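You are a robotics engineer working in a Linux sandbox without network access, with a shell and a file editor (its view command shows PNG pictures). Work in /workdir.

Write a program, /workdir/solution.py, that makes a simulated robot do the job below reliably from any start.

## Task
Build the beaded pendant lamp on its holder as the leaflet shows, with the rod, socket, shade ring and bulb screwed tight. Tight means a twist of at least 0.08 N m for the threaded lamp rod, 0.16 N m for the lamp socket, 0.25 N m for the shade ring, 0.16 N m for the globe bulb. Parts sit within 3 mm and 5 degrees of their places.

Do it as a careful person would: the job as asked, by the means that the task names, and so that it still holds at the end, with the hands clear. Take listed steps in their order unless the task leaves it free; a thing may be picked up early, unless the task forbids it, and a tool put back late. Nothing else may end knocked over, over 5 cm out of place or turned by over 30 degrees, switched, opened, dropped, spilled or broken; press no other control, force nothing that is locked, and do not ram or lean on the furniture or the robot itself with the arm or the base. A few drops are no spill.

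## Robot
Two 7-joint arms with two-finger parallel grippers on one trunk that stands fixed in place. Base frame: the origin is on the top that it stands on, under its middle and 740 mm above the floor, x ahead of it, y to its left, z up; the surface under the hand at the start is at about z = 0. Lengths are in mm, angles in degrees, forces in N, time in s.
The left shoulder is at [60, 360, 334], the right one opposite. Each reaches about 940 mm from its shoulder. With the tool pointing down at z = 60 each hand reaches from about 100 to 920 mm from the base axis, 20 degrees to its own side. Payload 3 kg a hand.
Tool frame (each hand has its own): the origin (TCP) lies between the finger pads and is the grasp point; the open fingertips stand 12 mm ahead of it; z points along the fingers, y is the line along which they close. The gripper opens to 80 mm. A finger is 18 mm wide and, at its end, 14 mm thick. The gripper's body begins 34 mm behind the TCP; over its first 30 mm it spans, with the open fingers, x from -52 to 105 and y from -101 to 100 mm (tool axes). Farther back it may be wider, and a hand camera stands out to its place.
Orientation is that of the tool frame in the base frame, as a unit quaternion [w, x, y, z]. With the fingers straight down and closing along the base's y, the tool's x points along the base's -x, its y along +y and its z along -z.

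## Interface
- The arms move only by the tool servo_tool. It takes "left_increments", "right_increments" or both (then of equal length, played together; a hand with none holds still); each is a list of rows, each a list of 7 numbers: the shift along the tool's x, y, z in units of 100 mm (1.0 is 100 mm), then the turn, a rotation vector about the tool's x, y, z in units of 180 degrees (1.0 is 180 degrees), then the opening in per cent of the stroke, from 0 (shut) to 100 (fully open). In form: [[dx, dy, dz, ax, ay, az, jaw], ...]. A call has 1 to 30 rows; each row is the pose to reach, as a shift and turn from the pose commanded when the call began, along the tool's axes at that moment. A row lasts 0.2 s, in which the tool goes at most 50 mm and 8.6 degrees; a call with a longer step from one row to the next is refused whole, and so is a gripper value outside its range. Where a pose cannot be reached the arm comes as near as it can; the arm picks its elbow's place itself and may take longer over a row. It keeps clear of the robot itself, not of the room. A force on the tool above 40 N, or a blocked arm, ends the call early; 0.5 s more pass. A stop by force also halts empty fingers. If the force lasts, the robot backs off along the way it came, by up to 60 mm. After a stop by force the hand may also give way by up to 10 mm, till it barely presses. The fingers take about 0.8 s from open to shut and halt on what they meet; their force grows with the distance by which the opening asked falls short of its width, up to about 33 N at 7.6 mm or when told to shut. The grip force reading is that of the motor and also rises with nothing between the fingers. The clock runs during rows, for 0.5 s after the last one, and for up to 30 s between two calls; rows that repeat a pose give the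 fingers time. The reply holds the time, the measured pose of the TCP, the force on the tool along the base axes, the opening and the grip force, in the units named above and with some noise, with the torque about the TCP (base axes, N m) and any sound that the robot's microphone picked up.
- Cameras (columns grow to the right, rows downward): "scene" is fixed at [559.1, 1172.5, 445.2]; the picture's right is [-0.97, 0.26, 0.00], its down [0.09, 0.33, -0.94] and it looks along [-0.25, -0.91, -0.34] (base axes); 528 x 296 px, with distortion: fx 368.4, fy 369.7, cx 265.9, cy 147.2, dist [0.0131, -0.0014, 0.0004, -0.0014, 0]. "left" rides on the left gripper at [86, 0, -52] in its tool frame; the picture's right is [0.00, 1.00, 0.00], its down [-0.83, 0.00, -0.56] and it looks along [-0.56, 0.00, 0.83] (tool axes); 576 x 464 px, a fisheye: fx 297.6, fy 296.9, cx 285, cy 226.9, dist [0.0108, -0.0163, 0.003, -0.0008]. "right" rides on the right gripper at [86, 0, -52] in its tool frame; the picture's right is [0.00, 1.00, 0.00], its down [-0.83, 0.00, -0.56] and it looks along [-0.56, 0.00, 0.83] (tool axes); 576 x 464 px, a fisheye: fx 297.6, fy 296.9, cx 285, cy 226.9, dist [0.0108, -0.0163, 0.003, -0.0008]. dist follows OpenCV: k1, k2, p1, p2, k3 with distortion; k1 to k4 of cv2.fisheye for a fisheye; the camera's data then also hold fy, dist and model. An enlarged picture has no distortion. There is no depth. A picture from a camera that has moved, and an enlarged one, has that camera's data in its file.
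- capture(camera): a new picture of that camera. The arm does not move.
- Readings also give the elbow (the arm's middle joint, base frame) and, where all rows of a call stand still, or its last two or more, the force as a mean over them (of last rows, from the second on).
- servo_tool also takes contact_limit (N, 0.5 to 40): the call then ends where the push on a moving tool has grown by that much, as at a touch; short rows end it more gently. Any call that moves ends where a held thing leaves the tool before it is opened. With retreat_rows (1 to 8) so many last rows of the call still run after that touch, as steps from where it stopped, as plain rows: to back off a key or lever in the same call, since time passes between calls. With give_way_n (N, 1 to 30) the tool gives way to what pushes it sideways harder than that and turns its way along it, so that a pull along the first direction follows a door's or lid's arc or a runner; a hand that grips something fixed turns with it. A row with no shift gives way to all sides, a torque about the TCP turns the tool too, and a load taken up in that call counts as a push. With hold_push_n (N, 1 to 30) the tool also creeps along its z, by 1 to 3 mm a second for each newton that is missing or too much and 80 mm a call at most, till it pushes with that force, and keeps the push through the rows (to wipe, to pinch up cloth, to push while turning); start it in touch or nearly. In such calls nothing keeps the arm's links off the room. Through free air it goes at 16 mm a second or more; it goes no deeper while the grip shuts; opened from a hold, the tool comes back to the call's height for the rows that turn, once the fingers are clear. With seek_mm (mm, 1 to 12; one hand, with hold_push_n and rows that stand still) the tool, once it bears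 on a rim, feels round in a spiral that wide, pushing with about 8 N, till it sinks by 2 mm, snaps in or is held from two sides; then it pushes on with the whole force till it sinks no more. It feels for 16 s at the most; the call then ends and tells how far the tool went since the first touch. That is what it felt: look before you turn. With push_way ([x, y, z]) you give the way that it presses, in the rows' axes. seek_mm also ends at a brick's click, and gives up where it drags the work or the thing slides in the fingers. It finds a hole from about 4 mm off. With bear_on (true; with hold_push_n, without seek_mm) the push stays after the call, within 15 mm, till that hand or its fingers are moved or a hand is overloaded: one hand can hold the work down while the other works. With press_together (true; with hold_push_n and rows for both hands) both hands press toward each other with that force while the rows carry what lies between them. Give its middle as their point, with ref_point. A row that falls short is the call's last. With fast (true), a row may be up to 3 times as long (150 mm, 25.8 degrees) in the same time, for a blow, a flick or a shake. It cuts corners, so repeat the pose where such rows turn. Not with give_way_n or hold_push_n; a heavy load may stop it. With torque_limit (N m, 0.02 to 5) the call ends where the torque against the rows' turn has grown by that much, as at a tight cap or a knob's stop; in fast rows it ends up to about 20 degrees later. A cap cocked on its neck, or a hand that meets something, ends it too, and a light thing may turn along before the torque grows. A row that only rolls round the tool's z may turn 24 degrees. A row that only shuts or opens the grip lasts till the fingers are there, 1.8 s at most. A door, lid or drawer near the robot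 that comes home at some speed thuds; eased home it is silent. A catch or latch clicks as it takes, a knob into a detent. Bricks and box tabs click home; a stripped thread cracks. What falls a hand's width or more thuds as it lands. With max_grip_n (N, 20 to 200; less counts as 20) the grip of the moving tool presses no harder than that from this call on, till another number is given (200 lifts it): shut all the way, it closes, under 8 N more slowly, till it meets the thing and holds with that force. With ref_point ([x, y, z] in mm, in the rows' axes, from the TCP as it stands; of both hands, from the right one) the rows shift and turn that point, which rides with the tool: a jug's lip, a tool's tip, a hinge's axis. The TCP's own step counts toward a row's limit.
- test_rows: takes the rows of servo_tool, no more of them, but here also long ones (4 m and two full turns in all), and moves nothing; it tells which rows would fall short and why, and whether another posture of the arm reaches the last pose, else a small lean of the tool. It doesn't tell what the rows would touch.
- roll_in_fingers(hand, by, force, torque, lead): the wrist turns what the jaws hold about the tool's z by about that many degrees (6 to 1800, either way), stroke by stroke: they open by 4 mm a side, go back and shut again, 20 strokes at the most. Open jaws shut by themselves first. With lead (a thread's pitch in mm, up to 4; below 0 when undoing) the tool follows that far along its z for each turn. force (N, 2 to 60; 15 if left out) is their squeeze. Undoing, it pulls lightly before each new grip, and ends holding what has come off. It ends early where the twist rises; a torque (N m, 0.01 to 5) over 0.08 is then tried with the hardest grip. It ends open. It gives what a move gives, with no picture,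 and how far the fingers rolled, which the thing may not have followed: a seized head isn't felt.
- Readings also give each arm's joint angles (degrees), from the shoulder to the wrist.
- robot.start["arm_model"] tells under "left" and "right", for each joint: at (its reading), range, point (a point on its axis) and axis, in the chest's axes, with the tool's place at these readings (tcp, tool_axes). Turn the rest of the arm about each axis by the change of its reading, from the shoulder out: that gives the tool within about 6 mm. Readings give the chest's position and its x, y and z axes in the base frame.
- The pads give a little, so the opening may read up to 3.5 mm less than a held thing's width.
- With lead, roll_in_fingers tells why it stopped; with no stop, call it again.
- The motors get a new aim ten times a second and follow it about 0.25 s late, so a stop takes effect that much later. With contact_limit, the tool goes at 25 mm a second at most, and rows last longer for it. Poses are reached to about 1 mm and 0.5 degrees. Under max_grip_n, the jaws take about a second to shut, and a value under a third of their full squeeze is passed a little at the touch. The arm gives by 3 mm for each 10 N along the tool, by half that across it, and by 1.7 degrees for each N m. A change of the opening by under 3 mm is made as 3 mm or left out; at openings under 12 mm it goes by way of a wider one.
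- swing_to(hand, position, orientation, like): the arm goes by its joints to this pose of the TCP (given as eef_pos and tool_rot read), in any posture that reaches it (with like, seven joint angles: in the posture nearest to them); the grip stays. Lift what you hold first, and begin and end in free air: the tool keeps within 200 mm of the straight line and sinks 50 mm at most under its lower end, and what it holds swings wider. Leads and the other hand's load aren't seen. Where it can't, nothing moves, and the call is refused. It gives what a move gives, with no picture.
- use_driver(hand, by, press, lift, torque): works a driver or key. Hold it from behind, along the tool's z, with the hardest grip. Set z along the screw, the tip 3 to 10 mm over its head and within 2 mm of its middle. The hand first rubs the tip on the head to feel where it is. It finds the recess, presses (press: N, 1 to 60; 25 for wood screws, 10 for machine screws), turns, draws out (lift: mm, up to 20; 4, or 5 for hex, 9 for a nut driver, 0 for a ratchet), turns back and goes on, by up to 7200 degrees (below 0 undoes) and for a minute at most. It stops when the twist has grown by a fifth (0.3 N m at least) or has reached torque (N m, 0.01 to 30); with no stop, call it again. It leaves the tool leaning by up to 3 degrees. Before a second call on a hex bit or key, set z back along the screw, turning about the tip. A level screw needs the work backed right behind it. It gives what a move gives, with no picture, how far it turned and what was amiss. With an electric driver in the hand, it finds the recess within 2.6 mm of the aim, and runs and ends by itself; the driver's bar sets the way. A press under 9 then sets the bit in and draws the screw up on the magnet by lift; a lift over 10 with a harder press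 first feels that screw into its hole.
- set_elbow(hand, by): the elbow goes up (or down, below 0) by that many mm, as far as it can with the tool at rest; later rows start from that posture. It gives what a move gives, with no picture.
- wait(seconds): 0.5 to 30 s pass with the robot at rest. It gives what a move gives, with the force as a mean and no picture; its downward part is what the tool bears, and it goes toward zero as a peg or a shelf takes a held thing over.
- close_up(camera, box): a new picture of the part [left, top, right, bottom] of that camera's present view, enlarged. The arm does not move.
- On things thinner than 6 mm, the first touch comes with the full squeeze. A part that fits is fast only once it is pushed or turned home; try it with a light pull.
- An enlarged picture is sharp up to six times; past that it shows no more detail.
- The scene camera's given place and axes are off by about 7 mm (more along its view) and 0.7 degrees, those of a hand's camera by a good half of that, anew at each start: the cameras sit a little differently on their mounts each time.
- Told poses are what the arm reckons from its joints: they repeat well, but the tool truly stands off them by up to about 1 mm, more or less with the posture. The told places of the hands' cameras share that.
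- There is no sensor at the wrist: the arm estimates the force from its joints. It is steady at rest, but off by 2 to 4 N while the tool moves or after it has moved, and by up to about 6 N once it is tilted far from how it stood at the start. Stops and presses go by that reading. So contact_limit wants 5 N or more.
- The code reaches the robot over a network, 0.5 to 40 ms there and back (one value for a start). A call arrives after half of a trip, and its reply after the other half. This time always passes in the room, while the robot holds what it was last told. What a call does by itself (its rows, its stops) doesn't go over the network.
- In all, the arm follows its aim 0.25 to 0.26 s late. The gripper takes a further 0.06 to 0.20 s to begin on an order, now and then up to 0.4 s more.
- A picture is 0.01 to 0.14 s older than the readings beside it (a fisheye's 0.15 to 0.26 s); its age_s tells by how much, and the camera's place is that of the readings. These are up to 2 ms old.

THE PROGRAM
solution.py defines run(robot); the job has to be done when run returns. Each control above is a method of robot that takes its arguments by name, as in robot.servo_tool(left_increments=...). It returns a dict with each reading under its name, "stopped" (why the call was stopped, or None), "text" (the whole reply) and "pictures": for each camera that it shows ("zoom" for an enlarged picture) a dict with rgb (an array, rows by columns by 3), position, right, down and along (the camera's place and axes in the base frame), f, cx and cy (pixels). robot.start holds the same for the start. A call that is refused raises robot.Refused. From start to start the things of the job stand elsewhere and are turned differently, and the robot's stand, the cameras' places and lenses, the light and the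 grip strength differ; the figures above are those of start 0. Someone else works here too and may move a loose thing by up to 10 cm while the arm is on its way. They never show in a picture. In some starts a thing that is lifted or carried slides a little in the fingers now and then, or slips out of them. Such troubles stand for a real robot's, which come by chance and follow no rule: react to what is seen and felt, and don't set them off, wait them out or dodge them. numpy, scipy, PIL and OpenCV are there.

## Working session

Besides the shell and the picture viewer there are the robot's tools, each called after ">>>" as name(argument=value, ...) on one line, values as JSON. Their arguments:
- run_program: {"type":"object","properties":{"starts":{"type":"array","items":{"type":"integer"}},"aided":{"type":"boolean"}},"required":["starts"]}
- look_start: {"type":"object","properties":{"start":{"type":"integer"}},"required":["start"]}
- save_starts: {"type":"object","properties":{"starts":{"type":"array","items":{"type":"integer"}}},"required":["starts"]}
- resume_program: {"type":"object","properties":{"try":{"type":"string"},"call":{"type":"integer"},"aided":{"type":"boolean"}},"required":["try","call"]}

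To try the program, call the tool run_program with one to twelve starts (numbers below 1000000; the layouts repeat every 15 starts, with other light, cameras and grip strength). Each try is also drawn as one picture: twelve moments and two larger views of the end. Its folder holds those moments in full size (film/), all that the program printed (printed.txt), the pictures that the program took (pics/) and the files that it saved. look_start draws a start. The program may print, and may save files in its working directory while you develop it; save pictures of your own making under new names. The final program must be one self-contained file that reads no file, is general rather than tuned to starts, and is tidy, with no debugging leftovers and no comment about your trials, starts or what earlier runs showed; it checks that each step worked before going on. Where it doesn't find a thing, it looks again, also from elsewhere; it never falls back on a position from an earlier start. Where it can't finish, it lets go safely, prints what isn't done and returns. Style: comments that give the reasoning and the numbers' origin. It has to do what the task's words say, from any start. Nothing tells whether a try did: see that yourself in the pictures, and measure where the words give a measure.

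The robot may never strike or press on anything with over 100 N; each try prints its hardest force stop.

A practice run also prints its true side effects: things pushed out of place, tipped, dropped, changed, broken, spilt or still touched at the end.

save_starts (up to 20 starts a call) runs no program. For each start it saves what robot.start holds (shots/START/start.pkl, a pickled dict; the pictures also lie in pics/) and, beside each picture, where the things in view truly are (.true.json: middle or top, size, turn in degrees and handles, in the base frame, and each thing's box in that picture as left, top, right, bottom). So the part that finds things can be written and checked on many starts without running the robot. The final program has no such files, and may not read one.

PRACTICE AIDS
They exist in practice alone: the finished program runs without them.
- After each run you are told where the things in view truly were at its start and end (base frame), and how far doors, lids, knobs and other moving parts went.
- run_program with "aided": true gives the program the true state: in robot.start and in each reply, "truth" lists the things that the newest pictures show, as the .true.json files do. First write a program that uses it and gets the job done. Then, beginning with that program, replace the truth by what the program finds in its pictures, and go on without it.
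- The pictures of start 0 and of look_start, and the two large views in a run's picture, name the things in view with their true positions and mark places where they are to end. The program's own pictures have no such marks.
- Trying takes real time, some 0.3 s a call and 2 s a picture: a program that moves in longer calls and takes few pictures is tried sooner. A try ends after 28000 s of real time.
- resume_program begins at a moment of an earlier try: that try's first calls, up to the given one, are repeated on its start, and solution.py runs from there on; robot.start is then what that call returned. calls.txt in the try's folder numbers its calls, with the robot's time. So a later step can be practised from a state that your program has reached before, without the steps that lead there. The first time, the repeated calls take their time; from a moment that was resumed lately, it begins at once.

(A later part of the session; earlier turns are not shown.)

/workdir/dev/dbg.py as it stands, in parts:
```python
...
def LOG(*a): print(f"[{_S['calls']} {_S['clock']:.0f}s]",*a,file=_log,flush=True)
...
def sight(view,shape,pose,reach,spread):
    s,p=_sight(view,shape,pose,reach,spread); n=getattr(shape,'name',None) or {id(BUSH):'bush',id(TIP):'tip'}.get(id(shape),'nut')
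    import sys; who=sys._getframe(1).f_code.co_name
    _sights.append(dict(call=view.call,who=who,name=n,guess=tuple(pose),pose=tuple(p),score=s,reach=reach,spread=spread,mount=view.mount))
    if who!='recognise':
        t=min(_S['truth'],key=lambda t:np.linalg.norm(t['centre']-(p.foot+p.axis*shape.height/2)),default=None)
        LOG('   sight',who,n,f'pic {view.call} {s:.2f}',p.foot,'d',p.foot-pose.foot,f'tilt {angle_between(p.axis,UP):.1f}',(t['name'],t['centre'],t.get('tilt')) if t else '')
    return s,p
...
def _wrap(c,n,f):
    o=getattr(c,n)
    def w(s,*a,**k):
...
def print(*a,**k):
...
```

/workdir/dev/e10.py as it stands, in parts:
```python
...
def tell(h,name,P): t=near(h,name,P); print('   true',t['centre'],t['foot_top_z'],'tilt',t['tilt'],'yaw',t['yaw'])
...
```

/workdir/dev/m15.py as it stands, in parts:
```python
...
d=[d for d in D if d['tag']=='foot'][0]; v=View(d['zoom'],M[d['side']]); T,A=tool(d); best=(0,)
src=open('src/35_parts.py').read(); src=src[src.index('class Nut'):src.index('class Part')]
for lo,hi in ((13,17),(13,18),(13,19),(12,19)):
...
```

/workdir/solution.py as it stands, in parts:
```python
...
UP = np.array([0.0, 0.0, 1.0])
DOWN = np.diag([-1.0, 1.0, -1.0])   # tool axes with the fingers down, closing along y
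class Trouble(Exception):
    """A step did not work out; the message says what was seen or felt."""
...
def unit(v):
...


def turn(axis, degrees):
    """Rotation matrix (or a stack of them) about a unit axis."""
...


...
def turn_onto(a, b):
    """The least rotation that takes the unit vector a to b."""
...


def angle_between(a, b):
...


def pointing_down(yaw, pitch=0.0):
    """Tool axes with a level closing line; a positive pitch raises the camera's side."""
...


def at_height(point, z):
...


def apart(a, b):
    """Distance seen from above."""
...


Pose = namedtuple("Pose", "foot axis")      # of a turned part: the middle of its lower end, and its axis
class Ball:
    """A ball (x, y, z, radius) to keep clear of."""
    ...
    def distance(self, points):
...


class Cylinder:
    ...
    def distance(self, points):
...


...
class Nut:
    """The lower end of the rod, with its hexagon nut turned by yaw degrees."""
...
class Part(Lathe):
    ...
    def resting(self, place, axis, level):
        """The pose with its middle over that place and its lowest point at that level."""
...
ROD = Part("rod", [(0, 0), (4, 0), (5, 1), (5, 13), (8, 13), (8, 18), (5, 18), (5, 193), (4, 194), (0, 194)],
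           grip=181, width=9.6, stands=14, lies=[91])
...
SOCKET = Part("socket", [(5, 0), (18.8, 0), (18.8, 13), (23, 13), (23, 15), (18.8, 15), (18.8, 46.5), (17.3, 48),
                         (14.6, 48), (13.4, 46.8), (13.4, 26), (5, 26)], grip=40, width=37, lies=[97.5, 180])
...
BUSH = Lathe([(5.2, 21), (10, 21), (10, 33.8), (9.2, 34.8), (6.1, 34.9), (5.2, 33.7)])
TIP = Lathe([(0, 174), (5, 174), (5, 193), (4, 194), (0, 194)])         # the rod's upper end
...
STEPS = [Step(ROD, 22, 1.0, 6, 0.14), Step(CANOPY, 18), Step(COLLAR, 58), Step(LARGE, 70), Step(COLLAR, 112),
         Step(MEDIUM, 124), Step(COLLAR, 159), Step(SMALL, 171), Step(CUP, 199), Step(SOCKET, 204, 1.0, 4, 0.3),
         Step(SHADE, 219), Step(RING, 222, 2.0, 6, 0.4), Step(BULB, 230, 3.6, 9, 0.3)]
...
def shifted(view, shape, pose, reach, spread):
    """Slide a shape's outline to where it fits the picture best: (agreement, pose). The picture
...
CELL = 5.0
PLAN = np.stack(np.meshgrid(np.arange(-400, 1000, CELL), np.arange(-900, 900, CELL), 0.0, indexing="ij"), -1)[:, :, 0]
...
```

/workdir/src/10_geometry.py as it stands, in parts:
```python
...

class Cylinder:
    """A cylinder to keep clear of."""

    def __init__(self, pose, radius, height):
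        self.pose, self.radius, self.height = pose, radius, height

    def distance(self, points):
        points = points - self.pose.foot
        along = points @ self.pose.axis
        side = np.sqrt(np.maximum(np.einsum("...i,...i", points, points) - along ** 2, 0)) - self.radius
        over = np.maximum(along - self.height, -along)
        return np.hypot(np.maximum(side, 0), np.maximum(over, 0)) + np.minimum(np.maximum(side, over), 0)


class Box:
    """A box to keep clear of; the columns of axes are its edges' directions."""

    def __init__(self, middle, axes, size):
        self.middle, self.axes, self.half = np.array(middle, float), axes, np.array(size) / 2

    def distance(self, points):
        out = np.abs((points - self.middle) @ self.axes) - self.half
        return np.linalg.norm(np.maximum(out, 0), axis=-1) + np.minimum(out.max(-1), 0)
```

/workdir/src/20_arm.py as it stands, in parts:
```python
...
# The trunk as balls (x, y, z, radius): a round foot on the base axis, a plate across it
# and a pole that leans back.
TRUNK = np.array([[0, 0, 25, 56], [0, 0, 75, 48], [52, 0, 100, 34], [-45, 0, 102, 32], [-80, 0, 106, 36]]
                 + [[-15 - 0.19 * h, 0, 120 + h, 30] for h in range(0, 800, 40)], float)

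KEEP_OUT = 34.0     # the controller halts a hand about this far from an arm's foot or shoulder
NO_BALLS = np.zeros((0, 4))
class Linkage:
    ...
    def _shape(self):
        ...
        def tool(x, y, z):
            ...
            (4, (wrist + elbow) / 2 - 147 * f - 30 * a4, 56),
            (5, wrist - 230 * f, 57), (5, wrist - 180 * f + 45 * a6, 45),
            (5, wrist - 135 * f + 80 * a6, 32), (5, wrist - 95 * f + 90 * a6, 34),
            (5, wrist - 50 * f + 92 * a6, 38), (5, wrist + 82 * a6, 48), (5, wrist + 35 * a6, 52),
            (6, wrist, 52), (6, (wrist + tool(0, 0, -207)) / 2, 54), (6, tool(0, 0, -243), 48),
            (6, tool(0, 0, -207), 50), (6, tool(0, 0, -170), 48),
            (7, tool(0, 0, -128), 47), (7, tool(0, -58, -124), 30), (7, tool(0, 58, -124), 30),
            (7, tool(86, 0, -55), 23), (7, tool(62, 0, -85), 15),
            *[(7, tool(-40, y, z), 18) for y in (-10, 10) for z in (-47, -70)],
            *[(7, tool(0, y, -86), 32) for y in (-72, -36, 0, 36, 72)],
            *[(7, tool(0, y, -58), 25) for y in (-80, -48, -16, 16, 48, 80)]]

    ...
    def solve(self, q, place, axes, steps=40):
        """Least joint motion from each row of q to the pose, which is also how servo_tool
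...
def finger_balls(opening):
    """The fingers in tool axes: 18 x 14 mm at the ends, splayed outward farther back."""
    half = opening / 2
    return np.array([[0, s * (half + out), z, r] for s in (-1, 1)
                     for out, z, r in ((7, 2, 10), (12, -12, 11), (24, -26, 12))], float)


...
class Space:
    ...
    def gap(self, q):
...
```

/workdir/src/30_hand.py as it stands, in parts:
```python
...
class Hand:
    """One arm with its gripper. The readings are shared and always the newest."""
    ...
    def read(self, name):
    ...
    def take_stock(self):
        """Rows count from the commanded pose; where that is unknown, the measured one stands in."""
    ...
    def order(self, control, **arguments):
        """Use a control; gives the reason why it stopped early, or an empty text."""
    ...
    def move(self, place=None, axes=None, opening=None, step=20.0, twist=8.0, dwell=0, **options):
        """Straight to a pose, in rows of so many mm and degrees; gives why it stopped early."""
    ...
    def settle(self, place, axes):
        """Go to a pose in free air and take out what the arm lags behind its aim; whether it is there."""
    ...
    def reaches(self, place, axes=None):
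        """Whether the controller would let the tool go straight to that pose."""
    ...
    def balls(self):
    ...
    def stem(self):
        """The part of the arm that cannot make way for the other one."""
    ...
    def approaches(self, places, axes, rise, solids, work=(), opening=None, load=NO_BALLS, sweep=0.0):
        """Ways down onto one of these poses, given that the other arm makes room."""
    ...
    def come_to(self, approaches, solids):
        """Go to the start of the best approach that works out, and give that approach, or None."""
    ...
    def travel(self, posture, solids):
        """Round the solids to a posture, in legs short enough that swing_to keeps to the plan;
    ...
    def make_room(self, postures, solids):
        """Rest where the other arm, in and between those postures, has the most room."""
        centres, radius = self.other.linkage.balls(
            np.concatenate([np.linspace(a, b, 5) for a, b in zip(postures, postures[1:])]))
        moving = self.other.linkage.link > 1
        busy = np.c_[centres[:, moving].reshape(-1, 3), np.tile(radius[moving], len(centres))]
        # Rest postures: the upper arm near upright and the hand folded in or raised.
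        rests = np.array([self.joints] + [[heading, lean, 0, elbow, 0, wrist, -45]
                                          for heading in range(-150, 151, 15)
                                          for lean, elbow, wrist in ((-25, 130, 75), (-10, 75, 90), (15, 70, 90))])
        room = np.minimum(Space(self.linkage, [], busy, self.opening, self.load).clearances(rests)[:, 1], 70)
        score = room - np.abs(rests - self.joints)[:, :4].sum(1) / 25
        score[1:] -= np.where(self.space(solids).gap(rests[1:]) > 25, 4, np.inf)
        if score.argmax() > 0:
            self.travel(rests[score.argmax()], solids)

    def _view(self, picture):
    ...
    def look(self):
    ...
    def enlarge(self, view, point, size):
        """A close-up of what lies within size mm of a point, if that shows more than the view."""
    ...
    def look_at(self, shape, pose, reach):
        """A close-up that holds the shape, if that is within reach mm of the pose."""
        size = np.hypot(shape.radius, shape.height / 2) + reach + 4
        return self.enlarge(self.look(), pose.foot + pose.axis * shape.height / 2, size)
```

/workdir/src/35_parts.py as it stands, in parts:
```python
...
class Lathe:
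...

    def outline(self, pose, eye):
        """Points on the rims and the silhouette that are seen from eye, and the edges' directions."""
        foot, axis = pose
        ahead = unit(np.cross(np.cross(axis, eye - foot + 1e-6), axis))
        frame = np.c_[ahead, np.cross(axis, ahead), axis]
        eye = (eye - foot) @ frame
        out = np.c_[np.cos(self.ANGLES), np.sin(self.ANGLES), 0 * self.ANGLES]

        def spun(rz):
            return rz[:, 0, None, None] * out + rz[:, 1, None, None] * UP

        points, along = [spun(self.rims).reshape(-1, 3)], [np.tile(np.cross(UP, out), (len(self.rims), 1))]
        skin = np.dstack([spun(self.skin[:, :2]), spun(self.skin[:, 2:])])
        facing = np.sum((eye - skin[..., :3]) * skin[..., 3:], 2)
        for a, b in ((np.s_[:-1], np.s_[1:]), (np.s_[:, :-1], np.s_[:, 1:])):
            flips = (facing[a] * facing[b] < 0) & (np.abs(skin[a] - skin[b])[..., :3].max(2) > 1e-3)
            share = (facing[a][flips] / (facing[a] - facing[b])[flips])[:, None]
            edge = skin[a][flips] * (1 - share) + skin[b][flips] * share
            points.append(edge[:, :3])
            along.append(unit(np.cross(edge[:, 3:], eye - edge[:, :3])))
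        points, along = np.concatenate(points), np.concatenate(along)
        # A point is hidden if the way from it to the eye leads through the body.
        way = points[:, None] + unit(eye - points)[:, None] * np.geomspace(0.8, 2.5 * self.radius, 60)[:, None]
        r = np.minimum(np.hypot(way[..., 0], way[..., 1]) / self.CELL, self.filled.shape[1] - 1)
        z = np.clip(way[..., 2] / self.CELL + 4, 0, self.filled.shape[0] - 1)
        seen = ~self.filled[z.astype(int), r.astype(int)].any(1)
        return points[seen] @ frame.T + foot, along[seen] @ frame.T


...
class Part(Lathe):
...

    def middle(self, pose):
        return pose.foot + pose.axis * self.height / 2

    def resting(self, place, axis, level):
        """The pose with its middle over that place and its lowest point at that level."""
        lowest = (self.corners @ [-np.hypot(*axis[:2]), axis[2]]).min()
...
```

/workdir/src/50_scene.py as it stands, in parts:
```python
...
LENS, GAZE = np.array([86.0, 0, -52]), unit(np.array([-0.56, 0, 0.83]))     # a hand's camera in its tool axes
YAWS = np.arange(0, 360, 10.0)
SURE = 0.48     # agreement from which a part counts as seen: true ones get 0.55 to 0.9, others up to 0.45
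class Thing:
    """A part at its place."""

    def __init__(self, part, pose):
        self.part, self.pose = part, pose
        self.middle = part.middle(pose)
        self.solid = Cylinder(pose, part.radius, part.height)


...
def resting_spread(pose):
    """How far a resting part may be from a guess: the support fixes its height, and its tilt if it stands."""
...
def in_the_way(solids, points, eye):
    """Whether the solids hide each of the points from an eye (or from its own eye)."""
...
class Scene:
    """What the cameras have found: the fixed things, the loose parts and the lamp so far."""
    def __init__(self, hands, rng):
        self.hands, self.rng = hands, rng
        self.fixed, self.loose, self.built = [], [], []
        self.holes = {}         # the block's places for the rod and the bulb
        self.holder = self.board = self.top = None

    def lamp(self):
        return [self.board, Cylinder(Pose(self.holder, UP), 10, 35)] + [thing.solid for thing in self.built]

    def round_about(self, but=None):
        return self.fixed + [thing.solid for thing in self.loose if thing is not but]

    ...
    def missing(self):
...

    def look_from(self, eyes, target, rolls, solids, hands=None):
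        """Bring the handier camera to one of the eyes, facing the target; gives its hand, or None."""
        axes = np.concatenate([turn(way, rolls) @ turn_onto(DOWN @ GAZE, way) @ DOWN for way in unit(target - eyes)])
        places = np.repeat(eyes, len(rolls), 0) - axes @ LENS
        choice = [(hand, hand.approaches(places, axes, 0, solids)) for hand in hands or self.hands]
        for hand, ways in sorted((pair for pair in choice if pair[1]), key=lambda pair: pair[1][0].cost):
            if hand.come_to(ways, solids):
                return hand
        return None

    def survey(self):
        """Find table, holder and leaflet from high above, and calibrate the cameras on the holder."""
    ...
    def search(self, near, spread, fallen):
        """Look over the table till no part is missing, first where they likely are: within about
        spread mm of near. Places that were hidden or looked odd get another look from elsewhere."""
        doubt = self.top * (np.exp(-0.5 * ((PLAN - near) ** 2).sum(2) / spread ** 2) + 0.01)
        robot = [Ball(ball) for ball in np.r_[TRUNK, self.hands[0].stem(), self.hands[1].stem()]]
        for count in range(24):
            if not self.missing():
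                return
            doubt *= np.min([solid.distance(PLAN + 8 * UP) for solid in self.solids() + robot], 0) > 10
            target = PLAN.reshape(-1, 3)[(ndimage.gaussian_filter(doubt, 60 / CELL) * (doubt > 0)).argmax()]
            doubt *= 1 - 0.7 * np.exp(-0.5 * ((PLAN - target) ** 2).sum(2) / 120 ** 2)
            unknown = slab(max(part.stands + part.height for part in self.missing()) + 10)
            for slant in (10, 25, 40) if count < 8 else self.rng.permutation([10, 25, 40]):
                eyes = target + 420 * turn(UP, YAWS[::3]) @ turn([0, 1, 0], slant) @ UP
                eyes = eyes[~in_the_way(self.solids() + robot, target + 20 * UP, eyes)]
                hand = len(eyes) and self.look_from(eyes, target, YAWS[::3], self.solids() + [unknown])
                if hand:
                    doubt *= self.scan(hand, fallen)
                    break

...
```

View /workdir/runs/028_start0/film.png

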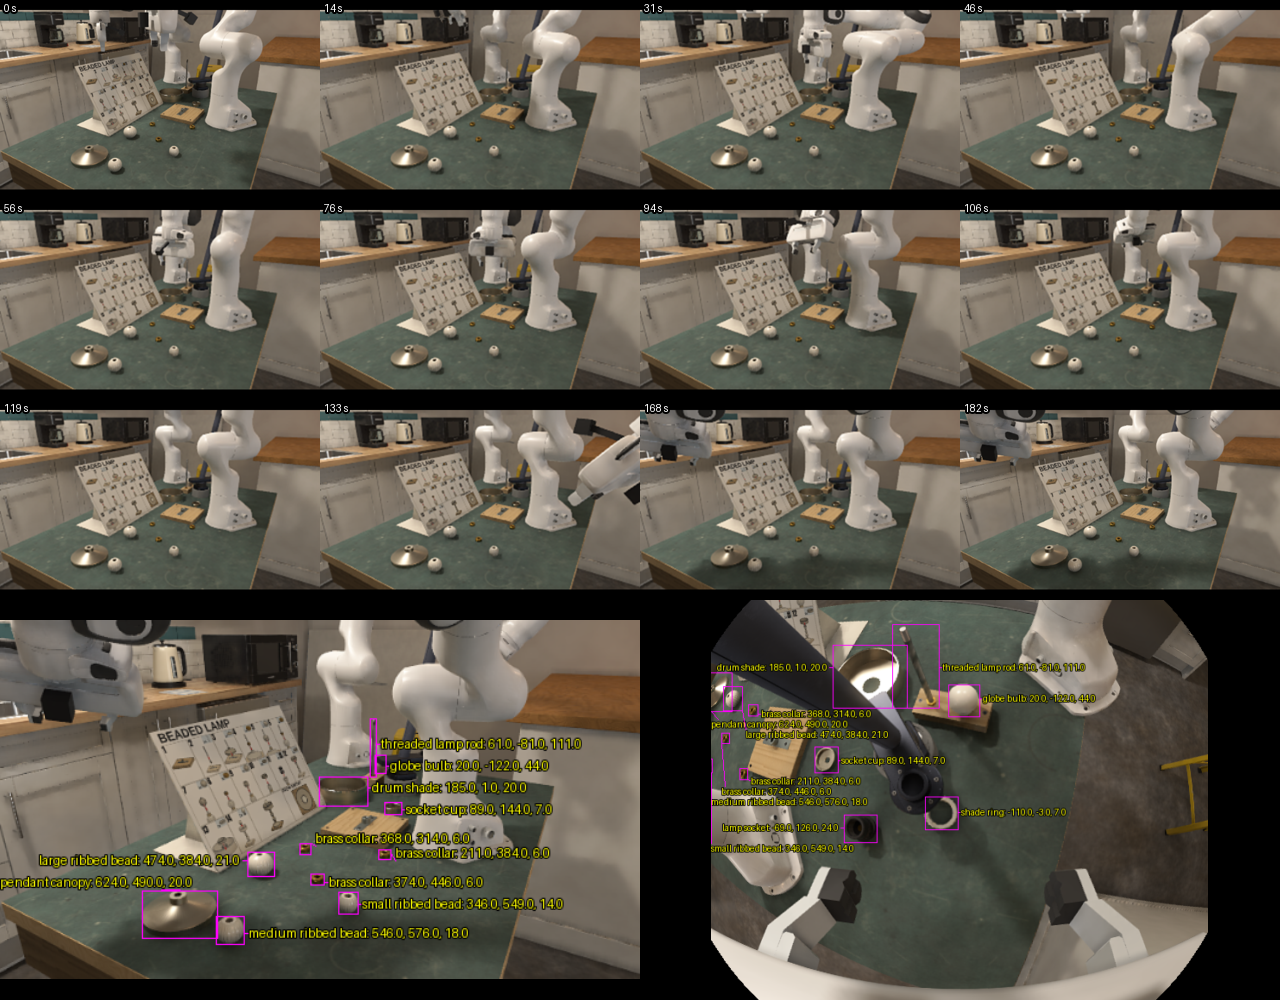

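```bash
cd /workdir && python - <<'EOF'
p='src/20_arm.py'; s=open(p).read()
s=s.replace("""for h in range(0, 800, 40)], float)""","""for h in range(0, 800, 40)]
                 + [[-180, 0, z, 110] for z in (1000, 1130)], float)""").replace("# and a pole that leans back.","# and a pole that leans back, whose upper end is given a wide berth.")
open(p,'w').write(s)
p='src/30_hand.py'; s=open(p).read()
s=s.replace("range(-150, 151, 15)","range(-105, 76, 15)")
open(p,'w').write(s)
p='src/50_scene.py'; s=open(p).read()
s=s.replace('''        robot = [Ball(ball) for ball in np.r_[TRUNK, self.hands[0].stem(), self.hands[1].stem()]]
''','')
s=s.replace('''            doubt *= np.min([solid.distance(PLAN + 8 * UP) for solid in self.solids() + robot], 0) > 10
''','''            doubt *= self.room(PLAN) > 10
''').replace("in_the_way(self.solids() + robot,","in_the_way(self.solids() + self.robot,")
s=s.replace('''        self.holder = self.board = self.top = None
''','''        self.holder = self.board = self.top = None
        self.robot = [Ball(ball) for ball in np.concatenate([TRUNK] + [hand.stem() for hand in hands]) if ball[2] < 500]
''')
s=s.replace('''    def look_from(self''','''    def room(self, places):
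        """How far places on the table are from the nearest thing."""
        return np.min([solid.distance(places + 8 * UP) for solid in self.solids() + self.robot], 0)

    def free_spots(self, part):
        """Places where a part may be set down, those first that lie well for both arms."""
        inside = ndimage.distance_transform_edt(np.pad(self.top, 1))[1:-1, 1:-1] * CELL
        spots = PLAN[::6, ::6][(np.minimum(inside - 50, self.room(PLAN)) > part.radius + 25)[::6, ::6]]
        awkward = sum((np.linalg.norm(spots - hand.base, axis=1) - 500) ** 2 for hand in self.hands)
        chosen = []
        for spot in spots[np.argsort(awkward + 0.3 * ((spots - self.holder) ** 2).sum(1))]:
            if all(apart(spot, other) > 70 for other in chosen):
                chosen.append(spot)
        return chosen[:10]

    def look_from(self''')
open(p,'w').write(s)
EOF
cat > src/60_job.py <<'EOF'


# ---------------------------------------------------------------- the job

# How the tool may lean against a part's axis, about its closing line. Small leans help near an
# arm's foot; large ones take a part that lies on its side, and stand it up over the lamp.
LEANS = (0, -15, 20, 40, -30, -45, 65, -65, 90)


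def tips_reach(axes):
    """How far under the TCP the fingertips (12 mm ahead, 18 mm wide) end, and 1.5 mm to spare."""
    return 12 * np.abs(axes[..., 2, 2]) + 9 * np.abs(axes[..., 2, 0]) + 1.5


def in_tool(pose, place, axes):
    return Pose((pose.foot - place) @ axes, pose.axis @ axes)


def in_base(hold, place, axes):
    return Pose(place + axes @ hold.foot, axes @ hold.axis)


class Builder:
    """Puts the lamp together, part by part."""

    def __init__(self, robot):
        self.rng, readings = np.random.default_rng(0), dict(robot.start)
        self.hands = left, right = [Hand(robot, readings, side, self.rng) for side in ("left", "right")]
        left.other, right.other = right, left
        self.scene = Scene(self.hands, self.rng)
        self.hand = left            # the hand at work
        self.part = self.hold = None    # what it holds, and that part's pose in tool axes
        self.last_seen = None       # where the part at issue was last
        self.done = 0               # steps finished

    def build(self):
        self.scene.survey()
        self.scene.search(self.scene.holder, 400, fallen=False)
        for step in STEPS:
            for attempt in range(10):
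                try:
                    if self.advance(step, attempt):
                        break
                except Trouble as trouble:
                    print(f"{step.part.name}: {trouble}")
                    self.back_off()
            else:
                return
            self.done += 1

    def advance(self, step, attempt):
        """Carry a step on from where it stands; whether it is finished."""
        if len(self.scene.built) == self.done and not self.part:
            thing = self.find(step)
            if thing:
                hand, lean, direct = self.plan(thing, step, attempt)
                self.pick(hand, thing, lean)
                if not direct:
                    self.set_down(hand.other)
                    return False
        elif self.part and attempt % 3 == 0:       # a hold that has failed again and again is given up
            self.set_down(self.hand)
            return False
        if self.part:
            self.put_on(step)
        if step.lead:
            self.tighten(step)
        return True

    def find(self, step):
        """The part for this step, or None if it turns out to be on the lamp."""
        scene = self.scene
        if step.part in scene.missing():
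            near = scene.holder if self.last_seen is None else at_height(self.last_seen, 0)
            scene.search(near, 400 if self.last_seen is None else 120, fallen=True)
        things = [thing for thing in scene.loose if thing.part is step.part]
        if not things:
            raise Trouble("it is nowhere to be seen")
        return max(things, key=lambda thing: (round(abs(thing.pose.axis[2]), 1), -apart(thing.middle, scene.holder)))

    # ---- planning

    def ways_to_take(self, hand, thing, lean, sweep=0.0):
        part, (foot, axis) = thing.part, thing.pose
        heading = np.degrees(np.arctan2(axis[1], axis[0]))
        axes = turn_onto(UP, axis) @ pointing_down(YAWS + heading, lean)
        axes = axes[(np.abs(axes[:, 2, 1]) < 0.16) & (axes[:, 2, 2] < -0.4)]       # jaws level, from above
        places = foot + axis * part.grip - axes[:, :, 1] * part.wall
        support = foot[2] - part.resting(foot, axis, 0).foot[2]
        places[:, 2] = np.maximum(places[:, 2], support + tips_reach(axes))
        on_lamp = thing in self.scene.built
        solids = self.scene.round_about(but=thing) + ([] if on_lamp else self.scene.lamp())
        for rise in (60, 35):
            ways = hand.approaches(places, axes, rise, solids, self.scene.lamp() if on_lamp else [thing.solid],
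                                   part.width + 16, sweep=sweep)
            if ways or not len(axes):
                break
        return ways

    def ways_to_put(self, hand, part, hold, foot, rise, solids, work):
        """Ways to lower a held part upright till its foot is at that place."""
        axes = turn(UP, YAWS) @ turn_onto(DOWN @ hold.axis, UP) @ DOWN
        return hand.approaches(foot - axes @ hold.foot, axes, rise, solids, work, part.width + 10, part.balls(hold))

    def heights(self, step, hold):
        """The lamp's top, and how low the held part's foot is taken: a screwed part onto its thread,
        another to its seat, or till the rod, passing between the fingers, is 8 mm short of the palm."""
        top = max([thing.pose.foot[2] + thing.part.height for thing in self.scene.built], default=BUSH.height)
        return top, max(step.seat + (step.thread - 3 if step.lead else 1), top - 26 + hold.foot @ hold.axis)

    def ways_to_lamp(self, hand, step, hold):
        top, low = self.heights(step, hold)
        return self.ways_to_put(hand, step.part, hold, self.scene.holder + low * UP, top + 25 - low,
                                self.scene.round_about(), self.scene.lamp())

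    def plan(self, thing, step, attempt):
        """Which hand takes the thing, with what lean, and whether it also gets it to the lamp.
        After failures some chance is mixed in, so that another way gets its turn."""
        options = []
        for lean in LEANS:
            for hand in self.hands:
                for take in self.ways_to_take(hand, thing, lean)[:1]:
                    put = self.ways_to_lamp(hand, step, in_tool(thing.pose, take.place, take.axes))
                    cost = take.cost + abs(lean) / 3 + self.rng.uniform(0, 8 * attempt)
                    options += [(cost + put[0].cost, hand, lean, True)] if put else []
                    options.append((cost + 90, hand, lean, False))
            if options and min(option[0] for option in options) < 65:
                break
        if not options:
            raise Trouble("neither hand reaches it")
        return min(options, key=lambda option: option[0])[1:]

    # ---- taking and setting down

    def close_in(self, hand, thing, ways):
        """Go over a thing, look at it again and bring the open fingers round it. Gives its pose as
        seen, or None (with the hand still above) if it isn't within 12 mm of where it was."""
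        self.hand, part = hand, thing.part
        hand.move(opening=part.width + 16)
        way = hand.come_to(ways, self.scene.solids())
        if not way:
            raise Trouble(f"the {hand.side} arm finds no way to it")
        spread = (8, 0.5, 1.5) if part is ROD else resting_spread(thing.pose)
        score, pose = sight(hand.look_at(part, thing.pose, 12), part, thing.pose, 12, spread)
        if score < SURE - 0.1:
            return None
        turned = turn_onto(thing.pose.axis, pose.axis) if angle_between(thing.pose.axis, pose.axis) > 1.5 else np.eye(3)
        was, now = (p.foot + p.axis * part.grip for p in (thing.pose, pose))
        place, axes = at_height(now + turned @ (way.place - was), way.place[2]), turned @ way.axes
        hand.settle(at_height(place, way.start[2]), axes)
        if hand.move(place, step=5, contact_limit=10) and hand.place[2] > place[2] + 2.5:
            raise Trouble("the fingers met something on their way down")
        return pose

    def pick(self, hand, thing, lean):
        part, self.last_seen = thing.part, thing.middle
        pose = self.close_in(hand, thing, self.ways_to_take(hand, thing, lean))
        self.scene.loose.remove(thing)
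        if not pose:
            raise Trouble("it is no longer where it was")
        hand.move(opening=0, dwell=2)
        if abs(hand.width - part.width) > min(4, 0.7 * part.width):
            raise Trouble(f"the jaws shut to {hand.width} mm, which is not its width")
        hold = in_tool(pose, hand.place, hand.axes)
        hold.foot[1] += part.wall - (hold.foot + hold.axis * part.grip)[1]      # the jaws have centred it
        self.part, self.hold, hand.load = part, hold, part.balls(hold)
        self.lift(60)

    def lift(self, by):
        """Straight up by that much, or as far as the arm gets."""
        hand = self.hand
        for rise in (by, by * 0.6, by * 0.3):
            if hand.reaches(hand.aim + rise * UP):
                hand.move(hand.aim + rise * UP, step=15)
                return

    def holds(self):
        return self.part is not None and self.hand.width > self.part.width - min(5, 0.7 * self.part.width)

    def let_go(self):
        self.hand.move(opening=self.part.width + 10, dwell=3)
        self.part, self.hand.load = None, NO_BALLS

    def back_off(self):
        """After trouble: note a part as lost if it is, and get the hand out of the way."""
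        hand = self.hand
        if not self.holds():
            if self.part:
                self.last_seen = hand.place
            self.part, hand.load = None, NO_BALLS
            hand.move(opening=max(hand.width + 10, hand.opening), dwell=3)
        try:
            self.lift(60)
        except Trouble:
            self.back_off()

    def set_down(self, taker):
        """Stand the held part on a free spot where the taker gets at it, or in its hole."""
        hand, part, scene, options = self.hand, self.part, self.scene, []
        for spot in [scene.holes[part].foot] if part in scene.holes else scene.free_spots(part):
            thing = Thing(part, Pose(spot, UP))
            put = self.ways_to_put(hand, part, self.hold, spot + 0.5 * UP, 50, scene.lamp() + scene.round_about(), [])
            take = put and self.ways_to_take(taker, thing, 0)
            if put:
                options.append((put[0].cost + (take[0].cost if take else 200), put, thing))
                if options[-1][0] < 50:
                    break
        _, put, thing = min(options, key=lambda option: option[0], default=(0, [], None))
        way = hand.come_to(put, scene.solids())
        if not way:
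            raise Trouble("there is no place to set it down")
        self.see_hold()
        hand.move(*self.tool_for(thing.pose.foot + 12 * UP, way.axes))
        hand.move(hand.aim - 12 * UP, step=3, contact_limit=6)
        self.let_go()
        scene.loose.append(thing)
        self.lift(60)

    def see_hold(self):
        """Measure how the part lies in the fingers, where it may have slid or swung."""
        hand, part = self.hand, self.part
        pose = in_base(self.hold, hand.place, hand.axes)
        view = hand.look_at(part, pose, 8)
        if not self.holds():
            raise Trouble("it has left the fingers")
        spread = (3, 3, 2)
        score, found = sight(view, part, pose, 6, spread)
        if score < 0.6:
            for swing in turn(hand.axes[:, 1], np.array([-24, -16, -10, -6, -3, 3, 6, 10, 16, 24])):
                swung = Pose(hand.place + swing @ (pose.foot - hand.place), swing @ pose.axis)
                other = sight(view, part, swung, 8, spread)
                if other[0] > score + 0.03:
                    score, found = other
        if score < 0.35:
            raise Trouble("it isn't clear how it lies in the fingers")
        if part is ROD:     # its far end needs a close-up of its own
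            top, spread = found.foot + found.axis * part.grip, (3, 1, 0.3)
            found = Pose(found.foot + found.axis * (part.grip - (hand.place - found.foot) @ found.axis) * 0.5, found.axis)
            view = hand.look_at(Nut.SHAFT, found, 5)
            nut = max((Nut(yaw) for yaw in range(0, 60, 4)), key=lambda nut: shifted(view, nut, found, 5, spread)[0])
            score, end = sight(view, nut, found, 5, spread)
            if score > SURE:
                found = Pose(end.foot, unit(top - end.foot))
        self.hold = in_tool(found, hand.place, hand.axes)
        hand.load = part.balls(self.hold)

    def tool_for(self, foot, axes):
        """The tool's pose, near those axes, that has the held part upright with its foot there.
        A tilt under 1.5 degrees of a short part is within what the camera can tell."""
        axis = axes @ self.hold.axis
        if self.part is ROD or angle_between(axis, UP) > 1.5:
            axes = turn_onto(axis, UP) @ axes
        return foot - axes @ self.hold.foot, axes

    # ---- on the lamp

    def see_lamp(self):
        """Where the lamp's axis is by this arm's reckoning. The hand steps aside till its camera is
        right over the lamp, so that an error in height does not count."""
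        hand, built = self.hand, self.scene.built
        shape, seat = (BUSH, 0) if not built else (TIP, STEPS[0].seat) if len(built) < 10 else (SOCKET, STEPS[9].seat)
        pose = Pose(self.scene.holder + seat * UP, UP)
        aside = at_height(pose.foot - hand.aim - hand.aim_axes @ LENS, 0)
        aside *= max(1, (self.part.radius + 25) / np.linalg.norm(aside))
        space = hand.space(self.scene.solids())
        for share in (1, 0.7, 0.4):
            place = hand.aim + share * aside
            posture, ok = hand.linkage.solve(hand.joints, place, hand.aim_axes)
            if ok[0] and space.gap(posture)[0] > 3 and hand.reaches(place):
                hand.move(place)
                break
        score, found = sight(hand.look_at(shape, pose, 6) if shape is not TIP else
                             hand.enlarge(hand.look(), pose.foot + ROD.height * UP, 20), shape, pose, 4, (3, 0.5, 0.1))
        return at_height(found.foot if score > SURE - 0.1 else pose.foot, 0)

    def put_on(self, step):
        """Bring the held part over the lamp, lower it on and let it go."""
        hand, part, scene = self.hand, step.part, self.scene
        way = hand.come_to(self.ways_to_lamp(hand, step, self.hold), scene.solids())
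        if not way:
            raise Trouble(f"the {hand.side} arm finds no way to the lamp")
        axis = self.see_lamp()
        hand.settle(way.start, way.axes)
        self.see_hold()
        top, low = self.heights(step, self.hold)
        hand.settle(*self.tool_for(axis + (top + 8) * UP, way.axes))
        hand.move(hand.aim - (top + 8 - low) * UP, step=4, contact_limit=7)

        def short():
            return in_base(self.hold, hand.place, hand.axes).foot[2] > max(low, step.seat + step.thread) + 3.5

        if short() and part is not ROD:     # the rod would only swing in the fingers
            hand.move(hold_push_n=8, seek_mm=5, push_way=(-UP @ hand.axes).tolist())
        if short() or not self.holds():
            raise Trouble("it does not go on")
        self.let_go()
        self.last_seen = scene.holder
        hand.move(at_height(hand.aim, max(top, hand.aim[2] + 15) + 45), step=15)
        thing = Thing(part, Pose(axis + (step.seat + step.thread) * UP, UP))
        if self.see_seated(thing) is None:
            raise Trouble("it is not on its seat")
        scene.built.append(thing)

    def see_seated(self, thing):
        """The height of a part's foot on the lamp, or None if it isn't seen there."""
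        view = self.hand.look_at(thing.part, thing.pose, 8)
        score, pose = sight(view, thing.part, thing.pose, 5, (0.7, 3, 0.5))
        return pose.foot[2] if score > 0.35 else None

    def tighten(self, step):
        """Take the newest part along its axis and screw it down till the twist has risen."""
        scene = self.scene
        thing = scene.built[-1]
        for sweep in (85, 50, 30):
            choice = [(hand, self.ways_to_take(hand, thing, 0, sweep)) for hand in self.hands]
            choice = [(hand, ways) for hand, ways in choice if ways]
            if choice:
                break
        else:
            raise Trouble("neither hand has room to turn it")
        hand, ways = min(choice, key=lambda pair: pair[1][0].cost - 10 * (pair[0] is self.hand))
        if not self.close_in(hand, thing, ways):
            raise Trouble("it is not on its seat")
        for _ in range(12):
            stopped = hand.order("roll_in_fingers", hand=hand.side, by=1800, force=20, torque=step.torque, lead=step.lead)
            if stopped:
                break
        hand.take_stock()
        hand.opening = hand.width
        self.lift(60)
        seated = Thing(step.part, Pose(at_height(thing.pose.foot, step.seat), UP))
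        height = self.see_seated(seated)
        if "twist" not in stopped or height is None or height > step.seat + 0.6 * step.thread:
            raise Trouble(f"it is not screwed down ({stopped})")
        scene.built[-1] = seated

    def finish(self):
        """Let go of what is still held, and take the hands clear."""
        try:
            if self.holds():
                self.set_down(self.hand)
            self.lift(80)
        except Trouble as trouble:
            print(trouble)


def run(robot):
    builder = Builder(robot)
    try:
        builder.build()
    except Trouble as trouble:
        print(trouble)
    builder.finish()
    left = [step.part.name for step in STEPS[builder.done:]]
    print("Not done: " + ", ".join(left) if left else "The lamp is built.")
EOF
cat >> dev/dbg.py <<'EOF'
if 'Builder' in globals():
    _wrap(Builder,'plan',lambda s,r,t,*a: LOG('PLAN',t.part.name,t.pose.foot,r[0].side,r[1:]))
    _wrap(Builder,'see_hold',lambda s,r: LOG('  hold',s.hold.foot,np.round(s.hold.axis,3).tolist(),'w',s.hand.width))
    _lg=Builder.let_go
    def _lg2(s): LOG('  let go at',in_base(s.hold,s.hand.place,s.hand.axes).foot); _lg(s)
    Builder.let_go=_lg2
EOF
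cat > mk.sh <<'EOF'
#!/bin/sh
cat src/*.py dev/dbg.py "$@" > solution.py
EOF
chmod +x mk.sh; ./mk.sh; python -c "exec(open('solution.py').read())"; rm -f log.txt
```

```text
(no output)
```

>>> run_program(starts=[28], aided=true)

```text
start 28: the program ran to its end; ended at 565 s after 321 calls; force stops 1, the hardest at 64 N; side effects: none; picture: runs/029_start28/film.png
truly, at the start (base frame, mm): pendant canopy middle [461.0, 463.0, 20.0], turned -77.0 degrees; brass collar middle [369.0, 45.0, 6.0], turned -95.0 degrees; large ribbed bead middle [317.0, 320.0, 21.0], turned -80.0 degrees; brass collar middle [280.0, 111.0, 6.0], turned -58.0 degrees; medium ribbed bead middle [179.0, 451.0, 18.0], turned -86.0 degrees; brass collar middle [365.0, 99.0, 6.0], turned -90.0 degrees; small ribbed bead middle [400.0, 319.0, 14.0], turned -92.0 degrees; socket cup middle [168.0, -124.0, 7.0], turned -85.0 degrees; drum shade middle [485.0, -155.0, 20.0], turned -79.0 degrees; threaded lamp rod middle [400.0, -314.0, 111.0], turned -90.0 degrees; lamp socket middle [347.0, -213.0, 24.0], turned -62.0 degrees; shade ring middle [230.0, -287.0, 7.0], turned -78.0 degrees; globe bulb middle [400.0, -372.0, 44.0], turned -90.0 degrees; leaflet middle [564.0, 159.0, 133.0], turned -93.0 degrees
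truly, at the end (base frame, mm): pendant canopy middle [270.0, 16.0, 38.0], turned -169.0 degrees; brass collar middle [369.0, 45.0, 6.0], turned -95.0 degrees; large ribbed bead middle [317.0, 320.0, 21.0], turned -80.0 degrees; brass collar middle [280.0, 111.0, 6.0], turned -58.0 degrees; medium ribbed bead middle [179.0, 451.0, 18.0], turned -86.0 degrees; brass collar middle [365.0, 99.0, 6.0], turned -90.0 degrees; small ribbed bead middle [400.0, 319.0, 14.0], turned -92.0 degrees; socket cup middle [168.0, -124.0, 7.0], turned -85.0 degrees; drum shade middle [485.0, -155.0, 20.0], turned -79.0 degrees; threaded lamp rod middle [270.0, 15.0, 119.0], turned -77.0 degrees; lamp socket middle [347.0, -213.0, 24.0], turned -62.0 degrees; shade ring middle [230.0, -287.0, 7.0], turned -78.0 degrees; globe bulb middle [400.0, -372.0, 44.0], turned -90.0 degrees; leaflet middle [564.0, 159.0, 133.0], turned -93.0 degrees
collar: the fingers met something on their way down
collar: the fingers met something on their way down
collar: the fingers met something on their way down
collar: the fingers met something on their way down
collar: the fingers met something on their way down
collar: the fingers met something on their way down
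collar: the fingers met something on their way down
collar: the fingers met something on their way down
collar: the fingers met something on their way down
collar: the fingers met something on their way down
Not done: collar, large bead, collar, medium bead, collar, small bead, socket cup, socket, shade, shade ring, bulb
clock 565 calls 321 real 594 cpu 147
```

```bash
cd /workdir && awk '/PLAN/{f=1} f' runs/029_start28/log.txt | cut -c1-230 | head -60
```

```text
[98 78s] PLAN rod [ 398.8 -313.    13.9] left (0, True)
[104 90s]  come_to left (20, array([ 401.8, -312.7,  194.9]), array([ 62.,  46.,   1.,  69.,   0.,  65., -21.])) 
[106 91s]    sight close_in rod pic 106 0.69 [ 399.8 -312.8   13.7] d [ 1.   0.2 -0.2] tilt 0.4 ('threaded lamp rod', [400.0, -314.0, 111.0], 0)
[115 103s]  come_to left (19, array([269.5,  16.5, 206.5]), array([ 61., -13.,  -3., 154.,   1.,  39., -12.])) 
[120 105s]    sight see_lamp bush pic 120 0.86 [270.5  16.3   0.5] d [ 0.9 -0.   0.5] tilt 0.0 ('brass collar', [280.0, 111.0, 6.0], 0)
[123 108s]    sight see_hold rod pic 123 0.62 [268.6  13.8  58.8] d [-1.9 -2.4 -1. ] tilt 0.9 ('threaded lamp rod', [269.0, 15.0, 157.0], 1)
[126 109s]    sight see_hold nut pic 126 0.87 [268.5  14.7  58.7] d [-0.1  0.9  0.7] tilt 1.0 ('threaded lamp rod', [269.0, 15.0, 157.0], 1)
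[126 109s]   hold [  0.4   1.2 182.6] [-0.022, -0.003, -1.0] w 9.7
[128 112s]    servo_tool left [269.2, 17.2, 209.4] w 9.5 F [4.1, -5.7, -3.3] stopped in row 5 (left hand): the force on the tool passed its limit at 64 N (the readings are from after the    
[128 112s]   let go at [271.8  13.3  26.9]
[132 116s]    sight see_seated rod pic 132 0.66 [270.   15.6  26.3] d [-0.5 -0.6 -1.7] tilt 0.2 ('threaded lamp rod', [270.0, 15.0, 125.0], 0)
[138 120s]  come_to left (16, array([270.5,  16.3, 209. ]), array([ 57., -13.,   1., 154.,   0.,  39., -12.])) 
[140 121s]    sight close_in rod pic 140 0.58 [269.7  14.9  27.7] d [-0.8 -1.4 -0.3] tilt 0.4 ('threaded lamp rod', [270.0, 15.0, 125.0], 0)
[145 191s]    roll_in_fingers left [269.9, 15.2, 206.1] w 17.6 F [1.0, 0.3, -0.9]   1120.0 7
[146 252s]    roll_in_fingers left [270.2, 15.8, 203.9] w 17.6 F [1.5, 0.1, -0.4]   900.0 6
[147 275s]    roll_in_fingers left [270.0, 15.0, 203.3] w 17.6 F [0.1, 0.1, 1.6] the twist at the wrist rose to the torque asked for  111.0 3
[151 277s]    sight see_seated rod pic 151 0.66 [269.2  16.8  22.9] d [-1.3  0.5  0.9] tilt 0.4 ('threaded lamp rod', [270.0, 15.0, 119.0], 0)
[151 277s] PLAN canopy [461.4 464.8   0.6] left (0, True)
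[157 285s]  come_to left (20, array([461.4, 464.8,  42.1]), array([   7.,   19.,  -16.,  151.,   25.,   12., -121.])) 
[159 286s]    sight close_in canopy pic 159 0.76 [460.6 464.4   0.7] d [-0.9 -0.4  0.1] tilt 0.0 ('pendant canopy', [461.0, 463.0, 20.0], 0)
[169 298s]  come_to left (28, array([269.2,  16.3, 190. ]), array([  40.,  -11.,   19.,  155.,    7.,   36., -126.])) 
[174 301s]    sight see_lamp tip pic 174 0.79 [270.7  16.1  21.7] d [ 1.1 -0.2 -0.3] tilt 0.0 ('threaded lamp rod', [270.0, 15.0, 119.0], 0)
[177 304s]    sight see_hold canopy pic 177 0.66 [268.2  17.  241.4] d [-1.4  0.7  0.5] tilt 0.3 ('pendant canopy', [267.0, 16.0, 260.0], 0)
[177 304s]   hold [-0.7 -1.  40.8] [0.005, 0.007, -1.0] w 27.1
[181 310s]   let go at [270.2  16.5 149.5]
[182 312s]    servo_tool left [270.8, 15.8, 190.3] w 37.0 F [1.2, -0.1, 0.6]  ['heard: thud']  
[186 314s]    sight see_seated canopy pic 186 0.60 [269.4  17.1  19.2] d [-1.2  1.   1.2] tilt 0.3 ('pendant canopy', [270.0, 16.0, 38.0], 0)
[186 314s] PLAN collar [280.6 111.6  -0.1] right (40, True)
[193 337s]  come_to right (38, array([280.6, 111.6,  16.4]), array([70., 47., -3., 97., -7., 76., -9.])) 
[196 338s]    sight close_in collar pic 196 0.88 [279.5 111.2   0.1] d [-1.1 -0.4  0.1] tilt 0.0 ('brass collar', [280.0, 111.0, 6.0], 0)
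[198 342s]    servo_tool right [279.5, 112.2, 23.7] w 38.7 F [-1.4, 2.1, -0.4] stopped in row 13 (right hand): the force on the tool changed by as much as was asked; the commanded pose now    
[198 342s] PRINT collar: the fingers met something on their way down
[201 344s] PLAN collar [280.6 111.6  -0.1] right (40, True)
[202 356s]   travel failed left [-101.3  -25.3   -3.1  130.2   -1.4   74.9  -43.9] [ 45. -10.   0.  75.   0.  90. -45.]
[205 360s]  come_to right (32, array([280.6, 111.6,  16.4]), array([68., 47., -0., 97., -9., 76., -8.])) 
[208 361s]    sight close_in collar pic 208 0.89 [279.4 111.2   0. ] d [-1.2 -0.4  0.1] tilt 0.0 ('brass collar', [280.0, 111.0, 6.0], 0)
[212 366s]    servo_tool right [279.6, 111.6, 24.5] w 38.7 F [-1.6, 2.5, 0.6] stopped in row 12 (right hand): the force on the tool changed by as much as was asked; the commanded pose now    
[212 366s] PRINT collar: the fingers met something on their way down
[215 369s] PLAN collar [280.6 111.6  -0.1] right (40, True)
[216 382s]   travel failed left [-101.3  -25.3   -3.1  130.2   -1.4   74.9  -43.9] [ 45. -10.   0.  75.   0.  90. -45.]
[219 385s]  come_to right (32, array([280.6, 111.6,  16.4]), array([ 67.,  47.,   1.,  97., -10.,  76.,  -7.])) 
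[222 386s]    sight close_in collar pic 222 0.90 [279.6 111.3   0.3] d [-1.  -0.4  0.3] tilt 0.0 ('brass collar', [280.0, 111.0, 6.0], 0)
[226 392s]    servo_tool right [279.1, 112.1, 23.8] w 38.7 F [-0.1, 3.1, -0.1] stopped in row 13 (right hand): the force on the tool changed by as much as was asked; the commanded pose now    
[226 392s] PRINT collar: the fingers met something on their way down
[229 395s] PLAN collar [280.6 111.6  -0.1] right (40, True)
[230 407s]   travel failed left [-101.2  -25.3   -3.1  130.2   -1.4   74.9  -43.9] [ 45. -10.   0.  75.   0.  90. -45.]
[233 411s]  come_to right (32, array([280.6, 111.6,  16.4]), array([ 67.,  47.,   1.,  97., -10.,  76.,  -7.])) 
[236 412s]    sight close_in collar pic 236 0.89 [279.7 111.3   0.1] d [-0.9 -0.3  0.2] tilt 0.0 ('brass collar', [280.0, 111.0, 6.0], 0)
[238 416s]    servo_tool right [279.5, 112.0, 23.7] w 38.7 F [-2.0, 2.9, 0.8] stopped in row 13 (right hand): the force on the tool changed by as much as was asked; the commanded pose now    
[238 416s] PRINT collar: the fingers met something on their way down
[241 419s] PLAN collar [280.6 111.6  -0.1] right (40, True)
[242 432s]   travel failed left [-101.2  -25.3   -3.1  130.2   -1.4   74.9  -43.8] [ 45. -10.   0.  75.   0.  90. -45.]
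[245 435s]  come_to right (32, array([280.6, 111.6,  16.4]), array([ 66.,  47.,   3.,  97., -10.,  76.,  -7.])) 
[248 436s]    sight close_in collar pic 248 0.89 [279.5 111.2   0.2] d [-1.1 -0.4  0.3] tilt 0.0 ('brass collar', [280.0, 111.0, 6.0], 0)
[250 440s]    servo_tool right [279.9, 111.9, 24.0] w 38.7 F [-1.5, 2.4, 1.1] stopped in row 13 (right hand): the force on the tool changed by as much as was asked; the commanded pose now    
[250 440s] PRINT collar: the fingers met something on their way down
[253 443s] PLAN collar [280.6 111.6  -0.1] right (40, True)
[254 456s]   travel failed left [-101.2  -25.3   -3.1  130.2   -1.4   74.9  -43.8] [ 45. -10.   0.  75.   0.  90. -45.]
[257 459s]  come_to right (32, array([280.6, 111.6,  16.4]), array([ 65.,  47.,   3.,  97., -11.,  76.,  -6.])) 
[260 460s]    sight close_in collar pic 260 0.89 [279.6 111.2   0.2] d [-1.  -0.4  0.3] tilt 0.0 ('brass collar', [280.0, 111.0, 6.0], 0)
```

```bash
cd /workdir && python - <<'EOF'
def sub(p,*pairs):
    s=open(p).read()
    for a,b in pairs:
        assert a in s,(p,a); s=s.replace(a,b)
    open(p,'w').write(s)
p='src/10_geometry.py'; s=open(p).read()
a=s.index('class Cylinder:'); b=s.index('class Box:'); open(p,'w').write(s[:a]+s[b:])
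sub('src/20_arm.py',('''    return np.array([[0, s * (half + out), z, r] for s in (-1, 1)
                     for out, z, r in ((7, 2, 10), (12, -12, 11), (24, -26, 12))], float)''',
'''    return np.array([[x, s * (half + out), z, r] for s in (-1, 1) for x, out, z, r in
                     ((-3.5, 7, 6.5, 8), (3.5, 7, 6.5, 8), (0, 7, -1, 10), (0, 12, -12, 11), (0, 24, -26, 12))], float)'''),
('''*[(7, tool(-40, y, z), 18) for y in (-10, 10) for z in (-47, -70)]''','''*[(7, tool(-42, y, z), 18) for y in (-10, 10) for z in (-47, -70)]'''))
sub('src/35_parts.py',('''    def middle(self, pose):
        return pose.foot + pose.axis * self.height / 2

''',''),
('''    def outline(self, pose, eye):
        """Points on the rims''','''    def middle(self, pose):
        return pose.foot + pose.axis * self.height / 2

    def outline(self, pose, eye):
        """Points on the rims'''))
sub('src/30_hand.py',("self.look(), pose.foot + pose.axis * shape.height / 2, size)","self.look(), shape.middle(pose), size)"),
('''        if score.argmax() > 0:
            self.travel(rests[score.argmax()], solids)
''','''        for best in np.argsort(-score)[:3]:
            if best == 0 or room[0] > 35 or self.travel(rests[best], solids):
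                return
'''))
sub('src/50_scene.py',('''    """A part at its place."""

    def __init__(self, part, pose):
        self.part, self.pose = part, pose
        self.middle = part.middle(pose)
        self.solid = Cylinder(pose, part.radius, part.height)
''','''    """A part at its place. As a solid to keep clear of, it is the hull round it."""

    SIDES = turn(UP, np.arange(-90, 91, 15.0))[:, :2, 0].T       # directions in the half section

    def __init__(self, part, pose):
        self.part, self.pose = part, pose
        self.middle = part.middle(pose)

    def distance(self, points):
        far = np.linalg.norm(points - self.middle, axis=-1) - np.hypot(self.part.radius, self.part.height / 2)
        near = points[far < 60] - self.pose.foot
        section = np.c_[np.linalg.norm(np.cross(near, self.pose.axis), axis=1), near @ self.pose.axis]
        far[far < 60] = (section @ self.SIDES - (self.part.corners @ self.SIDES).max(0)).max(1)
        return far
'''),
("Cylinder(Pose(self.holder, UP), 10, 35)] + [thing.solid for thing in self.built]","Thing(BUSH, Pose(self.holder, UP))] + self.built"),
("[thing.solid for thing in self.loose if","[thing for thing in self.loose if"),("[thing.solid]","[thing]"))
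sub('src/60_job.py',("[thing.solid]","[thing]"),
('''        """The lamp's top, and how low the held part's foot is taken: a screwed part onto its thread,
        another to its seat, or till the rod, passing between the fingers, is 8 mm short of the palm."""''',
'''        """The lamp's top, and how low the held part's foot is taken: to just over its seat or the
        start of its thread, or till the rod, passing between the fingers, is 8 mm short of the palm."""'''),
("step.seat + (step.thread - 3 if step.lead else 1)","step.seat + step.thread + 1.5"),
("step=4, contact_limit=7)","step=2.5, contact_limit=7)"),
("> max(low, step.seat + step.thread) + 3.5","> low + 2.5"),
('''    def plan(self, thing, step, attempt):''','''    def plan(self, thing, step):'''),
("After failures some chance is mixed in, so that another way gets its turn.","A way that has been tried for this step counts as worse, so that another gets its turn."),
("abs(lean) / 3 + self.rng.uniform(0, 8 * attempt)","abs(lean) / 3 + apart(take.place, hand.base) / 60 + 12 * self.tried[hand, lean]"),
("in options) < 65:","in options) < 75:"),
("self.plan(thing, step, attempt)\n","self.plan(thing, step)\n                self.tried[hand, lean] += 1\n"),
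("        self.done = 0               # steps finished\n","        self.done = 0               # steps finished\n        self.tried = Counter()      # the ways of taking the part at issue so far\n"),
("            self.done += 1\n","            self.done += 1\n            self.tried.clear()\n"),
)
EOF
./mk.sh; python -c "exec(open('solution.py').read())"; rm -f log.txt
```

```text
(no output)
```

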